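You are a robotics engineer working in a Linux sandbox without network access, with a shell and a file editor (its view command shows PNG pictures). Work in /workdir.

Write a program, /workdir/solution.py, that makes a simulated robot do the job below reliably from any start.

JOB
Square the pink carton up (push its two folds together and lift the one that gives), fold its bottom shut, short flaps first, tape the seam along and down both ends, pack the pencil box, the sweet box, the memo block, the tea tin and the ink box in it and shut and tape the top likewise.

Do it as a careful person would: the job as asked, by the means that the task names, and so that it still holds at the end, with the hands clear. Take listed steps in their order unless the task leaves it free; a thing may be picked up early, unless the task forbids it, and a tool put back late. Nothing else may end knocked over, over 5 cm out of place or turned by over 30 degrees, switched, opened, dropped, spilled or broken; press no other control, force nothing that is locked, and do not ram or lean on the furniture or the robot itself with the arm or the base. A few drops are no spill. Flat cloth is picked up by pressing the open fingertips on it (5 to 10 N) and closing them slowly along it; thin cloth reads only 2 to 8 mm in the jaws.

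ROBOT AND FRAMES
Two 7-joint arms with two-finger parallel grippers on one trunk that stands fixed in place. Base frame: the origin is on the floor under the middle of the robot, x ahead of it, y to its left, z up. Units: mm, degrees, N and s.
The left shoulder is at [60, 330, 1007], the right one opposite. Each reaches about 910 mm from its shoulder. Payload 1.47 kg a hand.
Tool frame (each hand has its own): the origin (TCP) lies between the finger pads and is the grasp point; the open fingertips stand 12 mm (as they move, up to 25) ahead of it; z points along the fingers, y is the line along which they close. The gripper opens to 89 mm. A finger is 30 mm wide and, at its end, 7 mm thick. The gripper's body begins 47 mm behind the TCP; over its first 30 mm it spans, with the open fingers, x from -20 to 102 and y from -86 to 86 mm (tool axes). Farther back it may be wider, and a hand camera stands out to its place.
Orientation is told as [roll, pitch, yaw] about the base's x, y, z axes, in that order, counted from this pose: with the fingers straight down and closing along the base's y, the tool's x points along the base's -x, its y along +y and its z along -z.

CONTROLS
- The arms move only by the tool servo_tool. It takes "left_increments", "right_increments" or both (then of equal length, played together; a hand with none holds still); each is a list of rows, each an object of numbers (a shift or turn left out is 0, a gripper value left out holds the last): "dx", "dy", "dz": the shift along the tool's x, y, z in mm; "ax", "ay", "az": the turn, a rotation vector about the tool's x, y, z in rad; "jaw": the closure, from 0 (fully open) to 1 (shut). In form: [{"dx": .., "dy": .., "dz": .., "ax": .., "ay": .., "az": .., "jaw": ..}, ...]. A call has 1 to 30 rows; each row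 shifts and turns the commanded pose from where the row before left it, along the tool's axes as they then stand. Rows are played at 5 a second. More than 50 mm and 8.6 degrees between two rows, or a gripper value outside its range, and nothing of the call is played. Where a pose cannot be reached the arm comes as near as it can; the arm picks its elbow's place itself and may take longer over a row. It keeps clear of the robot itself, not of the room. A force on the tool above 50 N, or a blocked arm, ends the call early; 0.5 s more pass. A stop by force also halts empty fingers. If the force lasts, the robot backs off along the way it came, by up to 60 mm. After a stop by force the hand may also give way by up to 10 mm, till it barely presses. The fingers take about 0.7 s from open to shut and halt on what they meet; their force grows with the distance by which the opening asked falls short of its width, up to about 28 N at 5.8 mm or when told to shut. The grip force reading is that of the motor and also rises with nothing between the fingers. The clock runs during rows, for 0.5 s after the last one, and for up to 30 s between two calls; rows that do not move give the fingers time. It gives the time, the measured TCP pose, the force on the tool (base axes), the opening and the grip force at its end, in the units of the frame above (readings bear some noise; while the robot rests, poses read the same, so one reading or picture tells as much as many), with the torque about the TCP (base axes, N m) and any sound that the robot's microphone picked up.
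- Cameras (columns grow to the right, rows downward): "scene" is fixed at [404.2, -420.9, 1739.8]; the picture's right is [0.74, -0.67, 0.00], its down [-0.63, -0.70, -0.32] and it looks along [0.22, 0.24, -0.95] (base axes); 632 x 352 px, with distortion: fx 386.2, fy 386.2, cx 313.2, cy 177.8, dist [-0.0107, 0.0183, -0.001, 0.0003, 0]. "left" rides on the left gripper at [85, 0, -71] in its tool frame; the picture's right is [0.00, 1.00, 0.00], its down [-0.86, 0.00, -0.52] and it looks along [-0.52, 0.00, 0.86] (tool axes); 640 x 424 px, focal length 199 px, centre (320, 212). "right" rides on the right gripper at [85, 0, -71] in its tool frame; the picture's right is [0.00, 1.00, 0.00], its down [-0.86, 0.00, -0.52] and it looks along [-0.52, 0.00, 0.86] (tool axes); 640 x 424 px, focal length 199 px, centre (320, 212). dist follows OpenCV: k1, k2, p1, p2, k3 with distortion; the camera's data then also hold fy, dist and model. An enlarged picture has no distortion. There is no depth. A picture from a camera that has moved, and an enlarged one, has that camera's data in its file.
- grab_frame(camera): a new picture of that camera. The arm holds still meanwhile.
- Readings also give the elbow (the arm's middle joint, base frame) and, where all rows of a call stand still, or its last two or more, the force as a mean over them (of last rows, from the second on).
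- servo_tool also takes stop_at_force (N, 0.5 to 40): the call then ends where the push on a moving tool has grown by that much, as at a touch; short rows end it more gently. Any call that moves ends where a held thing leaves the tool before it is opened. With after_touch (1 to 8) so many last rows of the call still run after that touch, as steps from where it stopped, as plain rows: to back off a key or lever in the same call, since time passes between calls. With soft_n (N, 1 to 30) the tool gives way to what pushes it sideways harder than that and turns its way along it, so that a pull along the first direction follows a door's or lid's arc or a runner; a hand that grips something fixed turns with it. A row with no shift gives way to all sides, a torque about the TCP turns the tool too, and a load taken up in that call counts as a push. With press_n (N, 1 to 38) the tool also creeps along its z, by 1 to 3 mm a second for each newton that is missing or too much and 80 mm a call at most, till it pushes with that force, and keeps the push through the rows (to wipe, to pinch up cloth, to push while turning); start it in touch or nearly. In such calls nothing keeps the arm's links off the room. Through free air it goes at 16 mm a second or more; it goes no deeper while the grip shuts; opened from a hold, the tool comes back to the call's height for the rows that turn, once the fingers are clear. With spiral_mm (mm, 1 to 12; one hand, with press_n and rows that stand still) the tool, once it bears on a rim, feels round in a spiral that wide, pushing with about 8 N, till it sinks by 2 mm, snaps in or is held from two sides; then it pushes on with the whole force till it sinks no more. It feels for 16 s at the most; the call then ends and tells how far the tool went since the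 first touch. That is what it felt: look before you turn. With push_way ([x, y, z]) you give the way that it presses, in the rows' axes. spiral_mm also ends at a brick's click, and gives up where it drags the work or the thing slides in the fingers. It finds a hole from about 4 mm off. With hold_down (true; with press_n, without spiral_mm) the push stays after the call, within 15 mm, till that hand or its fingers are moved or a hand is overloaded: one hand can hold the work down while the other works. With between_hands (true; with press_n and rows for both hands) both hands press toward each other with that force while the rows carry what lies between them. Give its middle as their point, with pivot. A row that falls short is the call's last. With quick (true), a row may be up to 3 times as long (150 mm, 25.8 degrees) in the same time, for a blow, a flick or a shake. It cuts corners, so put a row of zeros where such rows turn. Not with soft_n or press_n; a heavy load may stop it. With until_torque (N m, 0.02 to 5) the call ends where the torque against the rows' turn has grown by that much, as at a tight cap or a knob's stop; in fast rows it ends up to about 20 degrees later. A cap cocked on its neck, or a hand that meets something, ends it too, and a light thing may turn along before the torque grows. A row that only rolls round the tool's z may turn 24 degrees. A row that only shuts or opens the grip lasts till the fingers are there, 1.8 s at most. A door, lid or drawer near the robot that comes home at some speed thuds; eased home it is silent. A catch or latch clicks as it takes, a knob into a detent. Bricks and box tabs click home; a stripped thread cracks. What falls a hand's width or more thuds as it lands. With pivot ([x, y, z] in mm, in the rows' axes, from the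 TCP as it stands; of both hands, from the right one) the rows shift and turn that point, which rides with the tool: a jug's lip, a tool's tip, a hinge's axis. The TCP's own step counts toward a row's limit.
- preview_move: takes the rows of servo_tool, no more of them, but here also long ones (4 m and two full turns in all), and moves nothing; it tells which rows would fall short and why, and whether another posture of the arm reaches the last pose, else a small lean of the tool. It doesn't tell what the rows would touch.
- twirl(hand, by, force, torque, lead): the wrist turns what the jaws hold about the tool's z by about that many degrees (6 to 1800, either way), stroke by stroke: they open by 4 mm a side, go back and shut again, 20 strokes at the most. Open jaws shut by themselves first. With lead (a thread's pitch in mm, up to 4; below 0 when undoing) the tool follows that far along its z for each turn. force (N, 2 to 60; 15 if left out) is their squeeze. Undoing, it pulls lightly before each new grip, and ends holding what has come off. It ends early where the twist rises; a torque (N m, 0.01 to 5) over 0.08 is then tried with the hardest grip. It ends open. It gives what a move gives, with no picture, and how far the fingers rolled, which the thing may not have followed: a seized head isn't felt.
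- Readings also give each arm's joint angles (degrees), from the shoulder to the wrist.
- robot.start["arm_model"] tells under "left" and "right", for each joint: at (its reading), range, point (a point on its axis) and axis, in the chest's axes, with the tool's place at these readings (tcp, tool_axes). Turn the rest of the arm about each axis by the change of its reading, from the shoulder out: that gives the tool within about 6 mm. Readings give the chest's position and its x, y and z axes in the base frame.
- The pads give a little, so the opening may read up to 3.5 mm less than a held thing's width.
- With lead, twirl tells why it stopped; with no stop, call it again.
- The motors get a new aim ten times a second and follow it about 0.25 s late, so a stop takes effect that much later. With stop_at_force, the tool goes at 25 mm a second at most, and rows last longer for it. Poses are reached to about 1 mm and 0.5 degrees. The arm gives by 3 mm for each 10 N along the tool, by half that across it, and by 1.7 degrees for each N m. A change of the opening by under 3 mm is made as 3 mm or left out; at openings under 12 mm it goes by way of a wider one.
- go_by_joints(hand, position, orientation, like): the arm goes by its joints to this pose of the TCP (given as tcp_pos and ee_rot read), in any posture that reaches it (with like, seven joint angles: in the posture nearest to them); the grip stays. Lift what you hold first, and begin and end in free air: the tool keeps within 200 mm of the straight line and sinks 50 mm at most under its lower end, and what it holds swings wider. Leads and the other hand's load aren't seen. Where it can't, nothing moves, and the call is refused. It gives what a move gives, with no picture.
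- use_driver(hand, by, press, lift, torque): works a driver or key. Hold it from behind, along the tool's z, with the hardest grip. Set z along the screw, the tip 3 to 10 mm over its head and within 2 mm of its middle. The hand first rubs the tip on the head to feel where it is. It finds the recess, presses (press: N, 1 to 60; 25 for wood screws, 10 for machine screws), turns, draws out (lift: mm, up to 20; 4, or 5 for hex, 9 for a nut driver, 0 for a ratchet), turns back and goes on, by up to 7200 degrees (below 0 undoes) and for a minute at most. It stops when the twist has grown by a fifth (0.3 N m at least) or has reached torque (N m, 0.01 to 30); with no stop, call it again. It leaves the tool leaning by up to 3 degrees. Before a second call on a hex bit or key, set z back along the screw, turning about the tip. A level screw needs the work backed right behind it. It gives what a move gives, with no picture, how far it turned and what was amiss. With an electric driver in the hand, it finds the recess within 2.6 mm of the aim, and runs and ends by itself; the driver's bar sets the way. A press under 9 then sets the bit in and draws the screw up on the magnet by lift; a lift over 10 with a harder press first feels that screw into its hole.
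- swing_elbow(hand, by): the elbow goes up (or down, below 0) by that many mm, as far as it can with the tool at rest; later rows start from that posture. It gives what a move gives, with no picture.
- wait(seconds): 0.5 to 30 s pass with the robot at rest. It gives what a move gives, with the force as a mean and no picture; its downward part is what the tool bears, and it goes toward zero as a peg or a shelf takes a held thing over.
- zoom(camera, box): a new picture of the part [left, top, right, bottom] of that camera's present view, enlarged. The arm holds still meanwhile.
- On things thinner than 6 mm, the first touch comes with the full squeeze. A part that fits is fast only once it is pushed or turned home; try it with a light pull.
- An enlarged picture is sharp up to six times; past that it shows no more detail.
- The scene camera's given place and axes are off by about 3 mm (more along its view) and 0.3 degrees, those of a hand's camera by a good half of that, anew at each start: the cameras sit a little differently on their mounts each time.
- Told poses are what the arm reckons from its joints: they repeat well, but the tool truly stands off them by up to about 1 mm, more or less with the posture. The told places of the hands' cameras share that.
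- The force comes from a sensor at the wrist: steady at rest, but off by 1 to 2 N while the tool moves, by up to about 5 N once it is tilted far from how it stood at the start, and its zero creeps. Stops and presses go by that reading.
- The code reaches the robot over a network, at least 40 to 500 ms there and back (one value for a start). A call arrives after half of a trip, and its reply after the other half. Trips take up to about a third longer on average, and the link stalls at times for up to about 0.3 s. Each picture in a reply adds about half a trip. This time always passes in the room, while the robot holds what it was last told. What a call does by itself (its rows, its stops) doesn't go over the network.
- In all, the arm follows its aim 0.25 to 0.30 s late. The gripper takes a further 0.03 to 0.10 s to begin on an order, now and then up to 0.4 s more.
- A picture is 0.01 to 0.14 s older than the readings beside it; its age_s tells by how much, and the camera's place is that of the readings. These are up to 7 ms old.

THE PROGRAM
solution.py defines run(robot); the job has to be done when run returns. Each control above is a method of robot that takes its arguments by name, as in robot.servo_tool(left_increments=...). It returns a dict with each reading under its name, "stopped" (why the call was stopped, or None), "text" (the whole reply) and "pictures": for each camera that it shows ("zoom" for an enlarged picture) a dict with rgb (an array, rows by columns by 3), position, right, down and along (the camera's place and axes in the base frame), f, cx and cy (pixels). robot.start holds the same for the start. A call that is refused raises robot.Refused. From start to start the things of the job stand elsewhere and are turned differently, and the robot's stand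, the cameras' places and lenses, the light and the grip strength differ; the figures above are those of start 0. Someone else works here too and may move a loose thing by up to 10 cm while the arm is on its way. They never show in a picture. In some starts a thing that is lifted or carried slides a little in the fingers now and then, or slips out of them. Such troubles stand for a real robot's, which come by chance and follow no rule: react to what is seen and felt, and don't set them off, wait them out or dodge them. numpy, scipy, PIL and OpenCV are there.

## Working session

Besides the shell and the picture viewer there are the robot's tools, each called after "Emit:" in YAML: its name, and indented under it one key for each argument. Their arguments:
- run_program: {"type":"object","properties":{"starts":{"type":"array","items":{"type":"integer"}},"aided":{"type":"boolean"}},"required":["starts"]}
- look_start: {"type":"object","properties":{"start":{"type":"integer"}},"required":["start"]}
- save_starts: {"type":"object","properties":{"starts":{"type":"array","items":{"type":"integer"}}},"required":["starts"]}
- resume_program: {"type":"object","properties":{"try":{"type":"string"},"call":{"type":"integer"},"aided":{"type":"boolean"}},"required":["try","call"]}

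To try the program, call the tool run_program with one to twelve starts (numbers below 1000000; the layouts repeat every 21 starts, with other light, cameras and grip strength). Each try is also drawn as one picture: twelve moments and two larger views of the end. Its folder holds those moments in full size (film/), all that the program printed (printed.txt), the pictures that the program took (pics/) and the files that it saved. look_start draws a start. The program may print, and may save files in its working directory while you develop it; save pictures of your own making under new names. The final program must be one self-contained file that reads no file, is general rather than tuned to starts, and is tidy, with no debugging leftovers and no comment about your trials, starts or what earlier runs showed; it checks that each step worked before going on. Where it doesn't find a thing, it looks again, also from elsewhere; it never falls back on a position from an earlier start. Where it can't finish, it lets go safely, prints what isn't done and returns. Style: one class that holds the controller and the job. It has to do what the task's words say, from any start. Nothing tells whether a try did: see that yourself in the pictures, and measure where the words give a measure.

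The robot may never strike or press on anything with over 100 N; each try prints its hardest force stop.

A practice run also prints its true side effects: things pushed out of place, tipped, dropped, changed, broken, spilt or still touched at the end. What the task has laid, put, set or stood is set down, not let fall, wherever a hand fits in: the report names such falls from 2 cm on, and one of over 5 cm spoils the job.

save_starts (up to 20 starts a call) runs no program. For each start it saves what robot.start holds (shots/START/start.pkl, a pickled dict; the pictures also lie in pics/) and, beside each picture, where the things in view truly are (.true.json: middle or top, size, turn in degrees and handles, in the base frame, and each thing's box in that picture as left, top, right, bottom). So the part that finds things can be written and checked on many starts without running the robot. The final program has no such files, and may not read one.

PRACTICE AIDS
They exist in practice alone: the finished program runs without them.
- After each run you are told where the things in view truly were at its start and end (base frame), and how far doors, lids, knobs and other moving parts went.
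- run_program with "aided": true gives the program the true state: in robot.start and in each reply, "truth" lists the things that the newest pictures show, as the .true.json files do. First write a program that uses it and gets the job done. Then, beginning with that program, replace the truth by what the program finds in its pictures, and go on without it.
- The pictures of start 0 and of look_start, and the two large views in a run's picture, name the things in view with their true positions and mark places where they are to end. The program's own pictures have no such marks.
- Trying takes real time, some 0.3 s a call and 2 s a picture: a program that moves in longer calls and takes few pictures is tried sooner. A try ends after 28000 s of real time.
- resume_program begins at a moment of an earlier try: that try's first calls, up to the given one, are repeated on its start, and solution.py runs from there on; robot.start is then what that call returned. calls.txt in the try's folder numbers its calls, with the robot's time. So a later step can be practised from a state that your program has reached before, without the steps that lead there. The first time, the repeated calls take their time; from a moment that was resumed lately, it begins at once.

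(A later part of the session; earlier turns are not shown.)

Emit:
run_program:
  starts: [1049,1056,1057,1058,1059,1060,1061,1062,1063,1064,1065,1066]

```text
start 1049: the program ran to its end; ended at 1467 s after 598 calls; force stops 0; side effects: none; picture: runs/093_start1049/film.png
truly, at the start (base frame, mm): pink carton middle [636.0, -166.0, 742.0], turned -67.0 degrees; pencil box middle [844.0, 98.0, 751.0], turned 56.0 degrees; pink carton inside top [595.0, -183.0, 818.0], turned -67.0 degrees; sweet box middle [694.0, 215.0, 753.0], turned 14.0 degrees; memo block middle [562.0, 175.0, 755.0], turned -114.0 degrees; tea tin middle [625.0, 80.0, 759.0], turned 139.0 degrees; ink box middle [845.0, 203.0, 760.0], turned 76.0 degrees; pink carton left bottom flap middle [546.0, -171.0, 748.0], turned to 0.0 degrees (shut 90.0, open 0.0); pink carton front bottom flap middle [554.0, -201.0, 742.0], turned to 0.0 degrees (shut 90.0, open 0.0); pink carton left wall middle [624.0, -138.0, 748.0], turned to 2.0 degrees (shut 90.0, open 0.0); pink carton back bottom flap middle [613.0, -338.0, 751.0], turned to 0.0 degrees (shut 90.0, open 0.0); pink carton left top flap middle [702.0, -105.0, 748.0], turned to 0.0 degrees (shut 90.0, open 0.0); pink carton back wall middle [695.0, -304.0, 751.0], turned to 178.0 degrees (shut 90.0, open 0.0); pink carton front top flap middle [718.0, -131.0, 742.0], turned to 0.0 degrees (shut 90.0, open 0.0)
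truly, at the end (base frame, mm): pink carton middle [606.0, -124.0, 792.0], turned 165.0 degrees; pencil box middle [607.0, -91.0, 758.0], turned -13.0 degrees; pink carton inside top [626.0, -50.0, 748.0], turned 165.0 degrees; sweet box middle [561.0, -4.0, 760.0], turned -104.0 degrees; memo block middle [707.0, -34.0, 762.0], turned 75.0 degrees; tea tin middle [633.0, -13.0, 762.0], turned 136.0 degrees; ink box middle [613.0, -92.0, 789.0], turned 75.0 degrees
truly, parts that move: pink carton left bottom flap turns from 90 (shut) to 0 (open) degrees: 0 at the start, 0 to 141.8 on the way, 89.7 at the end; pink carton front bottom flap turns from 90 (shut) to 0 (open) degrees: 0 at the start, 0 to 90.3 on the way, 90 at the end; pink carton left wall turns from 90 (shut) to 0 (open) degrees: 2 at the start, 2 to 135 on the way, 90.3 at the end; pink carton back bottom flap turns from 90 (shut) to 0 (open) degrees: 0 at the start, 0 to 90.3 on the way, 90 at the end; pink carton left top flap turns from 90 (shut) to 0 (open) degrees: 0 at the start, 0 to 143.5 on the way, 90 at the end; pink carton back wall turns from 90 (shut) to 0 (open) degrees: 178 at the start, 45 to 178 on the way, 89.7 at the end; pink carton front top flap turns from 90 (shut) to 0 (open) degrees: 0 at the start, -77 to 90.3 on the way, 90.2 at the end; pink carton back top flap turns from 90 (shut) to 0 (open) degrees: 0 at the start, -74.2 to 90.3 on the way, 90.3 at the end
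Attempt 1 to pack the memo block failed: the memo block was missed

start 1056: the program ran to its end; ended at 1476 s after 622 calls; force stops 0; side effects: none; picture: runs/093_start1056/film.png
truly, at the start (base frame, mm): pink carton middle [676.0, -226.0, 742.0], turned -106.0 degrees; pencil box middle [896.0, -129.0, 751.0], turned 66.0 degrees; pink carton inside top [633.0, -214.0, 818.0], turned -106.0 degrees; sweet box middle [794.0, 136.0, 753.0], turned -129.0 degrees; memo block middle [743.0, 25.0, 755.0], turned -80.0 degrees; tea tin middle [648.0, -30.0, 759.0], turned -122.0 degrees; ink box middle [650.0, 150.0, 760.0], turned 82.0 degrees; pink carton front bottom flap middle [591.0, -202.0, 742.0], turned to 0.0 degrees (shut 90.0, open 0.0); pink carton back bottom flap middle [551.0, -346.0, 751.0], turned to 0.0 degrees (shut 90.0, open 0.0); pink carton left bottom flap middle [603.0, -174.0, 748.0], turned to 0.0 degrees (shut 90.0, open 0.0); pink carton left wall middle [684.0, -197.0, 748.0], turned to 2.0 degrees (shut 90.0, open 0.0); pink carton back wall middle [636.0, -370.0, 751.0], turned to 178.0 degrees (shut 90.0, open 0.0); pink carton left top flap middle [766.0, -219.0, 748.0], turned to 0.0 degrees (shut 90.0, open 0.0); pink carton front top flap middle [762.0, -249.0, 742.0], turned to 0.0 degrees (shut 90.0, open 0.0); pink carton back top flap middle [722.0, -394.0, 751.0], turned to 0.0 degrees (shut 90.0, open 0.0)
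truly, at the end (base frame, mm): pink carton middle [609.0, -126.0, 792.0], turned 164.0 degrees; pencil box middle [614.0, -92.0, 758.0], turned -11.0 degrees; pink carton inside top [630.0, -52.0, 748.0], turned 164.0 degrees; sweet box middle [565.0, -13.0, 760.0], turned 90.0 degrees; memo block middle [712.0, -38.0, 762.0], turned -105.0 degrees; tea tin middle [639.0, -17.0, 762.0], turned -151.0 degrees; ink box middle [617.0, -94.0, 789.0], turned -16.0 degrees
truly, parts that move: pink carton front bottom flap turns from 90 (shut) to 0 (open) degrees: 0 at the start, 0 to 90.4 on the way, 90 at the end; pink carton back bottom flap turns from 90 (shut) to 0 (open) degrees: 0 at the start, 0 to 90.3 on the way, 90 at the end; pink carton left bottom flap turns from 90 (shut) to 0 (open) degrees: 0 at the start, 0 to 143.2 on the way, 89.7 at the end; pink carton left wall turns from 90 (shut) to 0 (open) degrees: 2 at the start, 2 to 135 on the way, 90.4 at the end; pink carton back wall turns from 90 (shut) to 0 (open) degrees: 178 at the start, 45 to 178 on the way, 89.6 at the end; pink carton left top flap turns from 90 (shut) to 0 (open) degrees: 0 at the start, 0 to 143.5 on the way, 90 at the end; pink carton front top flap turns from 90 (shut) to 0 (open) degrees: 0 at the start, -69 to 90.4 on the way, 90.3 at the end; pink carton back top flap turns from 90 (shut) to 0 (open) degrees: 0 at the start, -71.3 to 90.4 on the way, 90.3 at the end

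start 1057: the program ran to its end; ended at 1420 s after 691 calls; force stops 0; side effects: none; picture: runs/093_start1057/film.png
truly, at the start (base frame, mm): pink carton middle [667.0, -148.0, 742.0], turned -88.0 degrees; pencil box middle [769.0, 140.0, 751.0], turned -76.0 degrees; pink carton inside top [622.0, -149.0, 818.0], turned -88.0 degrees; sweet box middle [584.0, 42.0, 753.0], turned 152.0 degrees; memo block middle [712.0, 270.0, 755.0], turned -30.0 degrees; tea tin middle [596.0, 161.0, 759.0], turned -148.0 degrees; ink box middle [684.0, 148.0, 760.0], turned -116.0 degrees; pink carton back bottom flap middle [582.0, -301.0, 751.0], turned to 0.0 degrees (shut 90.0, open 0.0); pink carton front bottom flap middle [578.0, -151.0, 742.0], turned to 0.0 degrees (shut 90.0, open 0.0); pink carton left bottom flap middle [581.0, -120.0, 748.0], turned to 0.0 degrees (shut 90.0, open 0.0); pink carton back wall middle [671.0, -298.0, 751.0], turned to 178.0 degrees (shut 90.0, open 0.0); pink carton left wall middle [666.0, -118.0, 748.0], turned to 2.0 degrees (shut 90.0, open 0.0); pink carton back top flap middle [760.0, -295.0, 751.0], turned to 0.0 degrees (shut 90.0, open 0.0); pink carton front top flap middle [755.0, -145.0, 742.0], turned to 0.0 degrees (shut 90.0, open 0.0); pink carton left top flap middle [751.0, -115.0, 748.0], turned to 0.0 degrees (shut 90.0, open 0.0); blue tape gun middle [668.0, -523.0, 769.0], turned 2.0 degrees
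truly, at the end (base frame, mm): pink carton middle [606.0, -119.0, 792.0], turned 163.0 degrees; pencil box middle [611.0, -87.0, 758.0], turned -15.0 degrees; pink carton inside top [628.0, -46.0, 748.0], turned 163.0 degrees; sweet box middle [566.0, 1.0, 760.0], turned 84.0 degrees; memo block middle [710.0, -35.0, 762.0], turned -16.0 degrees; tea tin middle [637.0, -11.0, 762.0], turned -146.0 degrees; ink box middle [615.0, -88.0, 789.0], turned 161.0 degrees
truly, parts that move: pink carton back bottom flap turns from 90 (shut) to 0 (open) degrees: 0 at the start, 0 to 90.3 on the way, 90 at the end; pink carton front bottom flap turns from 90 (shut) to 0 (open) degrees: 0 at the start, 0 to 90.3 on the way, 90 at the end; pink carton left bottom flap turns from 90 (shut) to 0 (open) degrees: 0 at the start, 0 to 153.2 on the way, 89.7 at the end; pink carton back wall turns from 90 (shut) to 0 (open) degrees: 178 at the start, 45 to 178 on the way, 88.8 at the end; pink carton left wall turns from 90 (shut) to 0 (open) degrees: 2 at the start, 2 to 135 on the way, 91.2 at the end; pink carton back top flap turns from 90 (shut) to 0 (open) degrees: 0 at the start, -71 to 90.3 on the way, 90.3 at the end; pink carton front top flap turns from 90 (shut) to 0 (open) degrees: 0 at the start, -73.5 to 90.3 on the way, 90.2 at the end; pink carton left top flap turns from 90 (shut) to 0 (open) degrees: 0 at the start, 0 to 143.5 on the way, 90 at the end
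Attempt 1 to move the goods aside failed: the memo block was missed
Attempt 2 to move the goods aside failed: a held thing slipped out
Attempt 1 to pack the sweet box failed: a held thing slipped out
Attempt 1 to tape the top failed: the tape gun has slid

start 1058: the program ran to its end; ended at 1228 s after 589 calls; force stops 0; side effects: none; picture: runs/093_start1058/film.png
truly, at the start (base frame, mm): pink carton middle [629.0, -256.0, 742.0], turned -63.0 degrees; pencil box middle [807.0, 88.0, 751.0], turned 47.0 degrees; pink carton inside top [589.0, -276.0, 818.0], turned -63.0 degrees; sweet box middle [626.0, 5.0, 753.0], turned -142.0 degrees; memo block middle [532.0, -21.0, 755.0], turned -100.0 degrees; tea tin middle [729.0, -36.0, 759.0], turned -106.0 degrees; ink box middle [641.0, 149.0, 760.0], turned 107.0 degrees; pink carton left bottom flap middle [539.0, -268.0, 748.0], turned to 0.0 degrees (shut 90.0, open 0.0); pink carton front bottom flap middle [549.0, -296.0, 742.0], turned to 0.0 degrees (shut 90.0, open 0.0); pink carton left wall middle [615.0, -229.0, 748.0], turned to 2.0 degrees (shut 90.0, open 0.0); pink carton back bottom flap middle [617.0, -430.0, 751.0], turned to 0.0 degrees (shut 90.0, open 0.0); tea strainer middle [700.0, 833.0, 765.0], turned -90.0 degrees; pink carton back wall middle [696.0, -390.0, 751.0], turned to 178.0 degrees (shut 90.0, open 0.0); pink carton left top flap middle [691.0, -191.0, 748.0], turned to 0.0 degrees (shut 90.0, open 0.0); pink carton front top flap middle [708.0, -216.0, 742.0], turned to 0.0 degrees (shut 90.0, open 0.0); pink carton back top flap middle [776.0, -350.0, 751.0], turned to 0.0 degrees (shut 90.0, open 0.0)
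truly, at the end (base frame, mm): pink carton middle [605.0, -125.0, 792.0], turned 164.0 degrees; pencil box middle [608.0, -95.0, 758.0], turned -11.0 degrees; sweet box middle [563.0, -11.0, 760.0], turned 84.0 degrees; tea tin middle [635.0, -16.0, 762.0], turned -110.0 degrees; ink box middle [613.0, -93.0, 789.0], turned 72.0 degrees
truly, parts that move: pink carton left bottom flap turns from 90 (shut) to 0 (open) degrees: 0 at the start, 0 to 157.9 on the way, 89.7 at the end; pink carton front bottom flap turns from 90 (shut) to 0 (open) degrees: 0 at the start, 0 to 90.3 on the way, 90 at the end; pink carton left wall turns from 90 (shut) to 0 (open) degrees: 2 at the start, 2 to 135 on the way, 91.4 at the end; pink carton back bottom flap turns from 90 (shut) to 0 (open) degrees: 0 at the start, 0 to 90.3 on the way, 90 at the end; pink carton back wall turns from 90 (shut) to 0 (open) degrees: 178 at the start, 45 to 178 on the way, 88.6 at the end; pink carton left top flap turns from 90 (shut) to 0 (open) degrees: 0 at the start, 0 to 143.5 on the way, 90 at the end; pink carton front top flap turns from 90 (shut) to 0 (open) degrees: 0 at the start, -74 to 90.3 on the way, 90.2 at the end; pink carton back top flap turns from 90 (shut) to 0 (open) degrees: 0 at the start, -77.1 to 90.3 on the way, 90.3 at the end

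start 1059: the program ran to its end; ended at 1258 s after 567 calls; force stops 0; side effects: none; picture: runs/093_start1059/film.png
truly, at the start (base frame, mm): pink carton middle [627.0, -196.0, 742.0], turned -75.0 degrees; pencil box middle [848.0, 58.0, 751.0], turned -33.0 degrees; pink carton inside top [584.0, -207.0, 818.0], turned -75.0 degrees; sweet box middle [638.0, 163.0, 753.0], turned -138.0 degrees; memo block middle [808.0, -51.0, 755.0], turned -20.0 degrees; tea tin middle [554.0, 32.0, 759.0], turned -11.0 degrees; ink box middle [630.0, 25.0, 760.0], turned -75.0 degrees; pink carton back bottom flap middle [580.0, -364.0, 751.0], turned to 0.0 degrees (shut 90.0, open 0.0); pink carton back wall middle [666.0, -341.0, 751.0], turned to 178.0 degrees (shut 90.0, open 0.0); pink carton front bottom flap middle [542.0, -219.0, 742.0], turned to 0.0 degrees (shut 90.0, open 0.0); pink carton left bottom flap middle [537.0, -189.0, 748.0], turned to 0.0 degrees (shut 90.0, open 0.0); pink carton left wall middle [620.0, -167.0, 748.0], turned to 2.0 degrees (shut 90.0, open 0.0); pink carton back top flap middle [752.0, -318.0, 751.0], turned to 0.0 degrees (shut 90.0, open 0.0); pink carton left top flap middle [702.0, -145.0, 748.0], turned to 0.0 degrees (shut 90.0, open 0.0); blue tape gun middle [734.0, -549.0, 769.0], turned 5.0 degrees; pink carton front top flap middle [713.0, -173.0, 742.0], turned to 0.0 degrees (shut 90.0, open 0.0)
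truly, at the end (base frame, mm): pink carton middle [606.0, -132.0, 792.0], turned 163.0 degrees; pencil box middle [610.0, -97.0, 758.0], turned -11.0 degrees; pink carton inside top [629.0, -59.0, 748.0], turned 163.0 degrees; sweet box middle [563.0, -9.0, 760.0], turned 76.0 degrees; memo block middle [707.0, -43.0, 762.0], turned -16.0 degrees; tea tin middle [638.0, -22.0, 762.0], turned -52.0 degrees; ink box middle [612.0, -99.0, 789.0], turned 160.0 degrees
truly, parts that move: pink carton back bottom flap turns from 90 (shut) to 0 (open) degrees: 0 at the start, 0 to 90.3 on the way, 90 at the end; pink carton back wall turns from 90 (shut) to 0 (open) degrees: 178 at the start, 45 to 178 on the way, 88.4 at the end; pink carton front bottom flap turns from 90 (shut) to 0 (open) degrees: 0 at the start, 0 to 90.4 on the way, 90 at the end; pink carton left bottom flap turns from 90 (shut) to 0 (open) degrees: 0 at the start, 0 to 149.2 on the way, 89.7 at the end; pink carton left wall turns from 90 (shut) to 0 (open) degrees: 2 at the start, 2 to 135 on the way, 91.6 at the end; pink carton back top flap turns from 90 (shut) to 0 (open) degrees: 0 at the start, -73.2 to 90.3 on the way, 90.3 at the end; pink carton left top flap turns from 90 (shut) to 0 (open) degrees: 0 at the start, 0 to 143.5 on the way, 90 at the end; pink carton front top flap turns from 90 (shut) to 0 (open) degrees: 0 at the start, -76.5 to 90.3 on the way, 90.2 at the end

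start 1060: the program ran to its end; ended at 1307 s after 601 calls; force stops 0; side effects: none; picture: runs/093_start1060/film.png
truly, at the start (base frame, mm): pencil box middle [593.0, 47.0, 751.0], turned -17.0 degrees; pink carton inside top [597.0, -153.0, 818.0], turned -71.0 degrees; sweet box middle [875.0, 203.0, 753.0], turned -69.0 degrees; memo block middle [630.0, 274.0, 755.0], turned 1.0 degrees; tea tin middle [746.0, 57.0, 759.0], turned -67.0 degrees; ink box middle [731.0, 189.0, 760.0], turned -140.0 degrees; pink carton left bottom flap middle [549.0, -137.0, 748.0], turned to 0.0 degrees (shut 90.0, open 0.0); pink carton front bottom flap middle [555.0, -167.0, 742.0], turned to 0.0 degrees (shut 90.0, open 0.0); pink carton back bottom flap middle [603.0, -309.0, 751.0], turned to 0.0 degrees (shut 90.0, open 0.0); pink carton left wall middle [630.0, -110.0, 748.0], turned to 2.0 degrees (shut 90.0, open 0.0); pink carton back wall middle [687.0, -281.0, 751.0], turned to 178.0 degrees (shut 90.0, open 0.0); pink carton left top flap middle [710.0, -83.0, 748.0], turned to 0.0 degrees (shut 90.0, open 0.0); pink carton front top flap middle [723.0, -110.0, 742.0], turned to 0.0 degrees (shut 90.0, open 0.0); pink carton back top flap middle [771.0, -252.0, 751.0], turned to 0.0 degrees (shut 90.0, open 0.0); tea strainer middle [700.0, 933.0, 765.0], turned -90.0 degrees
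truly, at the end (base frame, mm): pink carton middle [607.0, -124.0, 792.0], turned 164.0 degrees; pencil box middle [612.0, -90.0, 758.0], turned -11.0 degrees; sweet box middle [564.0, -3.0, 760.0], turned -105.0 degrees; memo block middle [710.0, -35.0, 762.0], turned -105.0 degrees; tea tin middle [635.0, -17.0, 762.0], turned 14.0 degrees; ink box middle [615.0, -94.0, 789.0], turned 164.0 degrees
truly, parts that move: pink carton left bottom flap turns from 90 (shut) to 0 (open) degrees: 0 at the start, 0 to 152.5 on the way, 89.7 at the end; pink carton front bottom flap turns from 90 (shut) to 0 (open) degrees: 0 at the start, 0 to 90.3 on the way, 90 at the end; pink carton back bottom flap turns from 90 (shut) to 0 (open) degrees: 0 at the start, 0 to 90.4 on the way, 90 at the end; pink carton left wall turns from 90 (shut) to 0 (open) degrees: 2 at the start, 2 to 135 on the way, 90.9 at the end; pink carton back wall turns from 90 (shut) to 0 (open) degrees: 178 at the start, 45 to 178 on the way, 89.1 at the end; pink carton left top flap turns from 90 (shut) to 0 (open) degrees: 0 at the start, 0 to 143.5 on the way, 90 at the end; pink carton front top flap turns from 90 (shut) to 0 (open) degrees: 0 at the start, -71.9 to 90.3 on the way, 90.2 at the end; pink carton back top flap turns from 90 (shut) to 0 (open) degrees: 0 at the start, -73.7 to 90.3 on the way, 90.3 at the end
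Attempt 1 to move the goods aside failed: a held thing slipped out

start 1061: the program ran to its end; ended at 1202 s after 571 calls; force stops 0; side effects: none; picture: runs/093_start1061/film.png
truly, at the start (base frame, mm): pencil box middle [854.0, -19.0, 751.0], turned -82.0 degrees; pink carton inside top [648.0, -242.0, 818.0], turned -117.0 degrees; sweet box middle [598.0, 160.0, 753.0], turned -159.0 degrees; memo block middle [813.0, 95.0, 755.0], turned -98.0 degrees; tea tin middle [563.0, 14.0, 759.0], turned -83.0 degrees; ink box middle [678.0, 15.0, 760.0], turned -139.0 degrees; pink carton back bottom flap middle [540.0, -355.0, 751.0], turned to 0.0 degrees (shut 90.0, open 0.0); pink carton right bottom flap middle [530.0, -384.0, 744.0], turned to -0.0 degrees (shut 90.0, open 0.0); pink carton front bottom flap middle [608.0, -221.0, 742.0], turned to 0.0 degrees (shut 90.0, open 0.0); pink carton left bottom flap middle [625.0, -196.0, 748.0], turned to 0.0 degrees (shut 90.0, open 0.0); pink carton back wall middle [619.0, -395.0, 751.0], turned to 178.0 degrees (shut 90.0, open 0.0)
truly, at the end (base frame, mm): pink carton middle [608.0, -124.0, 792.0], turned 164.0 degrees; pencil box middle [613.0, -89.0, 758.0], turned -10.0 degrees; pink carton inside top [629.0, -50.0, 748.0], turned 164.0 degrees; sweet box middle [564.0, -7.0, 760.0], turned 83.0 degrees; memo block middle [712.0, -34.0, 762.0], turned -105.0 degrees; tea tin middle [639.0, -15.0, 762.0], turned -109.0 degrees; ink box middle [615.0, -92.0, 789.0], turned 164.0 degrees
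truly, parts that move: pink carton back bottom flap turns from 90 (shut) to 0 (open) degrees: 0 at the start, 0 to 90.4 on the way, 90 at the end; pink carton right bottom flap turns from 90 (shut) to 0 (open) degrees: -0 at the start, -0 to 143 on the way, 89.7 at the end; pink carton front bottom flap turns from 90 (shut) to 0 (open) degrees: 0 at the start, 0 to 90.4 on the way, 90 at the end; pink carton left bottom flap turns from 90 (shut) to 0 (open) degrees: 0 at the start, 0 to 166 on the way, 89.7 at the end; pink carton back wall turns from 90 (shut) to 0 (open) degrees: 178 at the start, 45 to 178 on the way, 89.4 at the end; pink carton back top flap turns from 90 (shut) to 0 (open) degrees: 0 at the start, -76.2 to 90.3 on the way, 90.3 at the end; pink carton left wall turns from 90 (shut) to 0 (open) degrees: 2 at the start, 2 to 135 on the way, 90.6 at the end; pink carton left top flap turns from 90 (shut) to 0 (open) degrees: 0 at the start, 0 to 143.5 on the way, 90 at the end

start 1062: the program ran to its end; ended at 1222 s after 580 calls; force stops 0; side effects: none; picture: runs/093_start1062/film.png
truly, at the start (base frame, mm): pink carton middle [631.0, -117.0, 742.0], turned -85.0 degrees; pencil box middle [862.0, -8.0, 751.0], turned 156.0 degrees; pink carton inside top [587.0, -120.0, 818.0], turned -85.0 degrees; sweet box middle [764.0, 194.0, 753.0], turned 32.0 degrees; memo block middle [673.0, 91.0, 755.0], turned -102.0 degrees; tea tin middle [565.0, 73.0, 759.0], turned 63.0 degrees; ink box middle [530.0, 203.0, 760.0], turned -95.0 degrees; pink carton back bottom flap middle [556.0, -274.0, 751.0], turned to 0.0 degrees (shut 90.0, open 0.0); pink carton front bottom flap middle [543.0, -124.0, 742.0],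 turned to 0.0 degrees (shut 90.0, open 0.0); pink carton left bottom flap middle [544.0, -94.0, 748.0], turned to 0.0 degrees (shut 90.0, open 0.0); pink carton back wall middle [644.0, -266.0, 751.0], turned to 178.0 degrees (shut 90.0, open 0.0); pink carton left wall middle [629.0, -87.0, 748.0], turned to 2.0 degrees (shut 90.0, open 0.0); pink carton back top flap middle [733.0, -258.0, 751.0], turned to 0.0 degrees (shut 90.0, open 0.0); pink carton left top flap middle [713.0, -79.0, 748.0], turned to 0.0 degrees (shut 90.0, open 0.0); pink carton front top flap middle [720.0, -109.0, 742.0], turned to 0.0 degrees (shut 90.0, open 0.0)
truly, at the end (base frame, mm): pink carton middle [610.0, -122.0, 792.0], turned 164.0 degrees; pencil box middle [618.0, -87.0, 758.0], turned 170.0 degrees; pink carton inside top [631.0, -48.0, 748.0], turned 164.0 degrees; sweet box middle [566.0, 1.0, 760.0], turned -104.0 degrees; memo block middle [713.0, -31.0, 762.0], turned 165.0 degrees; tea tin middle [638.0, -12.0, 762.0], turned 56.0 degrees; ink box middle [618.0, -89.0, 789.0], turned 163.0 degrees; blue tape gun middle [686.0, -468.0, 769.0], turned 22.0 degrees
truly, parts that move: pink carton back bottom flap turns from 90 (shut) to 0 (open) degrees: 0 at the start, 0 to 90.4 on the way, 90 at the end; pink carton front bottom flap turns from 90 (shut) to 0 (open) degrees: 0 at the start, 0 to 90.5 on the way, 90 at the end; pink carton left bottom flap turns from 90 (shut) to 0 (open) degrees: 0 at the start, 0 to 144.5 on the way, 89.7 at the end; pink carton back wall turns from 90 (shut) to 0 (open) degrees: 178 at the start, 45 to 178 on the way, 89.3 at the end; pink carton left wall turns from 90 (shut) to 0 (open) degrees: 2 at the start, 2 to 135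 on the way, 90.7 at the end; pink carton back top flap turns from 90 (shut) to 0 (open) degrees: 0 at the start, -75.4 to 90.3 on the way, 90.3 at the end; pink carton left top flap turns from 90 (shut) to 0 (open) degrees: 0 at the start, 0 to 143.4 on the way, 90 at the end; pink carton front top flap turns from 90 (shut) to 0 (open) degrees: 0 at the start, -73 to 90.3 on the way, 90.2 at the end

start 1063: the program ran to its end; ended at 1626 s after 742 calls; force stops 0; side effects: none; picture: runs/093_start1063/film.png
truly, at the start (base frame, mm): pink carton middle [614.0, -99.0, 742.0], turned -92.0 degrees; pencil box middle [816.0, 11.0, 751.0], turned 86.0 degrees; pink carton inside top [570.0, -98.0, 818.0], turned -92.0 degrees; sweet box middle [600.0, 65.0, 753.0], turned 147.0 degrees; memo block middle [704.0, 58.0, 755.0], turned -66.0 degrees; tea tin middle [613.0, 305.0, 759.0], turned -143.0 degrees; ink box middle [559.0, 164.0, 760.0], turned -171.0 degrees; pink carton back bottom flap middle [521.0, -246.0, 751.0], turned to 0.0 degrees (shut 90.0, open 0.0); pink carton back wall middle [610.0, -249.0, 751.0], turned to 178.0 degrees (shut 90.0, open 0.0); pink carton back top flap middle [698.0, -252.0, 751.0], turned to 0.0 degrees (shut 90.0, open 0.0); pink carton front bottom flap middle [526.0, -96.0, 742.0], turned to 0.0 degrees (shut 90.0, open 0.0); blue tape gun middle [689.0, -463.0, 769.0], turned 5.0 degrees; pink carton left bottom flap middle [531.0, -67.0, 748.0], turned to 0.0 degrees (shut 90.0, open 0.0); pink carton left wall middle [615.0, -69.0, 748.0], turned to 2.0 degrees (shut 90.0, open 0.0); pink carton front top flap middle [703.0, -102.0, 742.0], turned to 0.0 degrees (shut 90.0, open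 0.0); pink carton left top flap middle [700.0, -72.0, 748.0], turned to 0.0 degrees (shut 90.0, open 0.0)
truly, at the end (base frame, mm): pink carton middle [610.0, -125.0, 792.0], turned 165.0 degrees; pencil box middle [613.0, -90.0, 758.0], turned -4.0 degrees; sweet box middle [563.0, -6.0, 760.0], turned 82.0 degrees; memo block middle [710.0, -30.0, 762.0], turned -13.0 degrees; tea tin middle [634.0, -13.0, 762.0], turned 153.0 degrees; ink box middle [615.0, -92.0, 789.0], turned 75.0 degrees
truly, parts that move: pink carton back bottom flap turns from 90 (shut) to 0 (open) degrees: 0 at the start, 0 to 90.5 on the way, 90 at the end; pink carton back wall turns from 90 (shut) to 0 (open) degrees: 178 at the start, 45 to 178 on the way, 90.8 at the end; pink carton back top flap turns from 90 (shut) to 0 (open) degrees: 0 at the start, -73 to 90.3 on the way, 90.3 at the end; pink carton front bottom flap turns from 90 (shut) to 0 (open) degrees: 0 at the start, 0 to 90.5 on the way, 90 at the end; pink carton left bottom flap turns from 90 (shut) to 0 (open) degrees: 0 at the start, 0 to 147.7 on the way, 89.7 at the end; pink carton left wall turns from 90 (shut) to 0 (open) degrees: 2 at the start, 2 to 135 on the way, 89.2 at the end; pink carton front top flap turns from 90 (shut) to 0 (open) degrees: 0 at the start, -77.2 to 90.3 on the way, 90.2 at the end; pink carton left top flap turns from 90 (shut) to 0 (open) degrees: 0 at the start, 0 to 143.4 on the way, 90 at the end
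Attempt 1 to move the goods aside failed: the ink box was missed
Attempt 1 to tape the bottom failed: a held thing slipped out
Attempt 2 to tape the bottom failed: a held thing slipped out
Attempt 1 to pack the pencil box failed: a held thing slipped out
Attempt 1 to tape the top failed: the tape gun has slid

start 1064: the program ran to its end; ended at 1267 s after 582 calls; force stops 0; side effects: none; picture: runs/093_start1064/film.png
truly, at the start (base frame, mm): pink carton middle [637.0, -93.0, 742.0], turned -87.0 degrees; pencil box middle [839.0, 114.0, 751.0], turned 39.0 degrees; pink carton inside top [592.0, -96.0, 818.0], turned -87.0 degrees; sweet box middle [580.0, 213.0, 753.0], turned -30.0 degrees; memo block middle [729.0, 139.0, 755.0], turned 4.0 degrees; tea tin middle [520.0, 51.0, 759.0], turned 3.0 degrees; ink box middle [841.0, -39.0, 760.0], turned 172.0 degrees; pink carton back bottom flap middle [557.0, -248.0, 751.0], turned to 0.0 degrees (shut 90.0, open 0.0); pink carton front bottom flap middle [548.0, -98.0, 742.0], turned to 0.0 degrees (shut 90.0, open 0.0); pink carton left bottom flap middle [550.0, -68.0, 748.0], turned to 0.0 degrees (shut 90.0, open 0.0); pink carton back wall middle [646.0, -243.0, 751.0], turned to 178.0 degrees (shut 90.0, open 0.0); pink carton left wall middle [635.0, -63.0, 748.0], turned to 2.0 degrees (shut 90.0, open 0.0)
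truly, at the end (base frame, mm): pink carton middle [609.0, -123.0, 792.0], turned 164.0 degrees; pencil box middle [615.0, -87.0, 758.0], turned -10.0 degrees; pink carton inside top [630.0, -49.0, 748.0], turned 164.0 degrees; sweet box middle [567.0, -5.0, 760.0], turned -98.0 degrees; memo block middle [714.0, -32.0, 762.0], turned -15.0 degrees; tea tin middle [639.0, -13.0, 762.0], turned -60.0 degrees; ink box middle [617.0, -91.0, 789.0], turned 163.0 degrees
truly, parts that move: pink carton back bottom flap turns from 90 (shut) to 0 (open) degrees: 0 at the start, 0 to 90.4 on the way, 90 at the end; pink carton front bottom flap turns from 90 (shut) to 0 (open) degrees: 0 at the start, 0 to 90.4 on the way, 90 at the end; pink carton left bottom flap turns from 90 (shut) to 0 (open) degrees: 0 at the start, 0 to 152.6 on the way, 89.7 at the end; pink carton back wall turns from 90 (shut) to 0 (open) degrees: 178 at the start, 45 to 178 on the way, 88.8 at the end; pink carton left wall turns from 90 (shut) to 0 (open) degrees: 2 at the start, 2 to 135 on the way, 91.2 at the end; pink carton back top flap turns from 90 (shut) to 0 (open) degrees: 0 at the start, -76.5 to 90.3 on the way, 90.3 at the end; pink carton front top flap turns from 90 (shut) to 0 (open) degrees: 0 at the start, -75.3 to 90.3 on the way, 90.2 at the end; pink carton left top flap turns from 90 (shut) to 0 (open) degrees: 0 at the start, 0 to 143.5 on the way, 90 at the end

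start 1065: the program ran to its end; ended at 1404 s after 636 calls; force stops 0; side effects: none; picture: runs/093_start1065/film.png
truly, at the start (base frame, mm): pink carton middle [564.0, -296.0, 742.0], turned -82.0 degrees; pencil box middle [815.0, -149.0, 751.0], turned 115.0 degrees; pink carton inside top [520.0, -302.0, 818.0], turned -82.0 degrees; sweet box middle [716.0, -104.0, 753.0], turned -70.0 degrees; memo block middle [861.0, 7.0, 755.0], turned 94.0 degrees; tea tin middle [581.0, -112.0, 759.0], turned 163.0 degrees; ink box middle [724.0, 21.0, 760.0], turned 44.0 degrees; pink carton back bottom flap middle [498.0, -457.0, 751.0], turned to 0.0 degrees (shut 90.0, open 0.0); pink carton back wall middle [586.0, -444.0, 751.0], turned to 178.0 degrees (shut 90.0, open 0.0); pink carton front bottom flap middle [476.0, -309.0, 742.0], turned to 0.0 degrees (shut 90.0, open 0.0); pink carton left bottom flap middle [476.0, -278.0, 748.0], turned to 0.0 degrees (shut 90.0, open 0.0); pink carton left wall middle [560.0, -266.0, 748.0], turned to 2.0 degrees (shut 90.0, open 0.0); pink carton back top flap middle [674.0, -432.0, 751.0], turned to 0.0 degrees (shut 90.0, open 0.0); pink carton front top flap middle [652.0, -283.0, 742.0], turned to 0.0 degrees (shut 90.0, open 0.0); pink carton left top flap middle [644.0, -254.0, 748.0], turned to 0.0 degrees (shut 90.0, open 0.0); blue tape gun middle [695.0, -671.0, 769.0], turned 11.0 degrees
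truly, at the end (base frame, mm): pink carton middle [603.0, -124.0, 792.0], turned 163.0 degrees; pencil box middle [607.0, -94.0, 758.0], turned 169.0 degrees; pink carton inside top [625.0, -50.0, 748.0], turned 163.0 degrees; sweet box middle [558.0, 2.0, 760.0], turned -105.0 degrees; memo block middle [706.0, -34.0, 762.0], turned -16.0 degrees; tea tin middle [633.0, -15.0, 762.0], turned -179.0 degrees; ink box middle [612.0, -92.0, 789.0], turned -19.0 degrees
truly, parts that move: pink carton back bottom flap turns from 90 (shut) to 0 (open) degrees: 0 at the start, 0 to 90.4 on the way, 90 at the end; pink carton back wall turns from 90 (shut) to 0 (open) degrees: 178 at the start, 45 to 178 on the way, 88.5 at the end; pink carton front bottom flap turns from 90 (shut) to 0 (open) degrees: 0 at the start, 0 to 90.3 on the way, 90 at the end; pink carton left bottom flap turns from 90 (shut) to 0 (open) degrees: 0 at the start, 0 to 152.4 on the way, 89.7 at the end; pink carton left wall turns from 90 (shut) to 0 (open) degrees: 2 at the start, 2 to 135 on the way, 91.5 at the end; pink carton back top flap turns from 90 (shut) to 0 (open) degrees: 0 at the start, -75.8 to 90.3 on the way, 90.3 at the end; pink carton front top flap turns from 90 (shut) to 0 (open) degrees: 0 at the start, -74.6 to 90.3 on the way, 90.2 at the end; pink carton left top flap turns from 90 (shut) to 0 (open) degrees: 0 at the start, 0 to 143.5 on the way, 90 at the end
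Attempt 1 to move the goods aside failed: a held thing slipped out

start 1066: the program ran to its end; ended at 1412 s after 572 calls; force stops 0; side effects: none; picture: runs/093_start1066/film.png
truly, at the start (base frame, mm): pencil box middle [525.0, 28.0, 751.0], turned -69.0 degrees; pink carton inside top [611.0, -209.0, 818.0], turned -98.0 degrees; sweet box middle [615.0, 192.0, 753.0], turned -103.0 degrees; memo block middle [864.0, 60.0, 755.0], turned -154.0 degrees; tea tin middle [844.0, 156.0, 759.0], turned -157.0 degrees; ink box middle [762.0, 31.0, 760.0], turned -179.0 degrees; pink carton front bottom flap middle [567.0, -203.0, 742.0], turned to 0.0 degrees (shut 90.0, open 0.0); pink carton back bottom flap middle [547.0, -352.0, 751.0], turned to 0.0 degrees (shut 90.0, open 0.0); pink carton left bottom flap middle [575.0, -174.0, 748.0], turned to 0.0 degrees (shut 90.0, open 0.0); tea strainer middle [700.0, 883.0, 765.0], turned -90.0 degrees; pink carton left wall middle [659.0, -185.0, 748.0], turned to 2.0 degrees (shut 90.0, open 0.0); pink carton back wall middle [635.0, -364.0, 751.0], turned to 178.0 degrees (shut 90.0, open 0.0)
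truly, at the end (base frame, mm): pink carton middle [600.0, -125.0, 792.0], turned 163.0 degrees; pencil box middle [606.0, -90.0, 758.0], turned -12.0 degrees; sweet box middle [556.0, -2.0, 760.0], turned 76.0 degrees; memo block middle [701.0, -34.0, 762.0], turned -106.0 degrees; tea tin middle [632.0, -15.0, 762.0], turned -158.0 degrees; ink box middle [606.0, -92.0, 789.0], turned 161.0 degrees
truly, parts that move: pink carton front bottom flap turns from 90 (shut) to 0 (open) degrees: 0 at the start, 0 to 90.3 on the way, 90 at the end; pink carton back bottom flap turns from 90 (shut) to 0 (open) degrees: 0 at the start, 0 to 90.3 on the way, 90 at the end; pink carton left bottom flap turns from 90 (shut) to 0 (open) degrees: 0 at the start, 0 to 149.7 on the way, 89.7 at the end; pink carton left wall turns from 90 (shut) to 0 (open) degrees: 2 at the start, 2 to 135 on the way, 91.6 at the end; pink carton back wall turns from 90 (shut) to 0 (open) degrees: 178 at the start, 45 to 178 on the way, 88.4 at the end; pink carton back top flap turns from 90 (shut) to 0 (open) degrees: 0 at the start, -77.2 to 90.3 on the way, 90.3 at the end; pink carton left top flap turns from 90 (shut) to 0 (open) degrees: 0 at the start, 0 to 143.5 on the way, 90 at the end; pink carton front top flap turns from 90 (shut) to 0 (open) degrees: 0 at the start, -74.8 to 90.3 on the way, 90.2 at the end
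```

```bash
cd /workdir && md5sum solution.py && cat dev/fin.py && python3 dev/fin.py 093; ls; ls -d */ | head -30
```

```text
8c0c46cb3d0ed089cfb159ec61cbdd45  solution.py
# fin.py RUN [first count]: per start, the close views of the bottom tape, the packed goods and the top tape
import sys,glob,json,cv2,numpy as np
rows=[]; ds=sorted(glob.glob(f'/workdir/runs/{sys.argv[1]}_start*'))
if len(sys.argv)>2: ds=ds[int(sys.argv[2]):][:int(sys.argv[3])]
for d in ds:
    if 'Not done' in open(d+'/printed.txt').read(): continue
    fs=sorted(glob.glob(d+'/pics/*_zoom.json'),key=lambda f:int(f.split('/')[-1].split('_')[0])); J=[json.load(open(f)) for f in fs]
    near=J[-1]; k=[i for i,j in enumerate(J) if np.dot(j['along'],near['along'])>.99 and abs(j['position'][2]-near['position'][2]-73.5)<6 and np.linalg.norm(np.subtract(j['position'],near['position'])[:2])<60]
    pick=([k[-1]-2,k[-1]-1,k[-1]] if k else [0,0,0])+[-3,-2,-1]; ims=[]
    for i in pick:
        im=cv2.imread(fs[i][:-5]+'.png'); h,w=im.shape[:2]; s=min(230/w,150/h); im=cv2.resize(im,None,fx=s,fy=s,interpolation=cv2.INTER_AREA)
        ims.append(cv2.copyMakeBorder(im,0,152-im.shape[0],0,232-im.shape[1],0))
    im=cv2.imread(sorted(glob.glob(d+'/film/*.png'))[-1]); ims.append(cv2.resize(im,(273,152),interpolation=cv2.INTER_AREA))
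    r=np.hstack(ims); cv2.putText(r,d.split('start')[1],(3,14),0,.5,(0,0,0),3); cv2.putText(r,d.split('start')[1],(3,14),0,.5,(0,255,255),1); rows.append(r)
cv2.imwrite('/workdir/m.png',np.vstack(rows))
__pycache__
dev
g0.png
g1.png
m.png
m1.png
m12.png
m13.png
m16.png
m2.png
m3.png
pics
runs
shots
solution.py
src
start0
__pycache__/
dev/
pics/
runs/
shots/
src/
start0/
```

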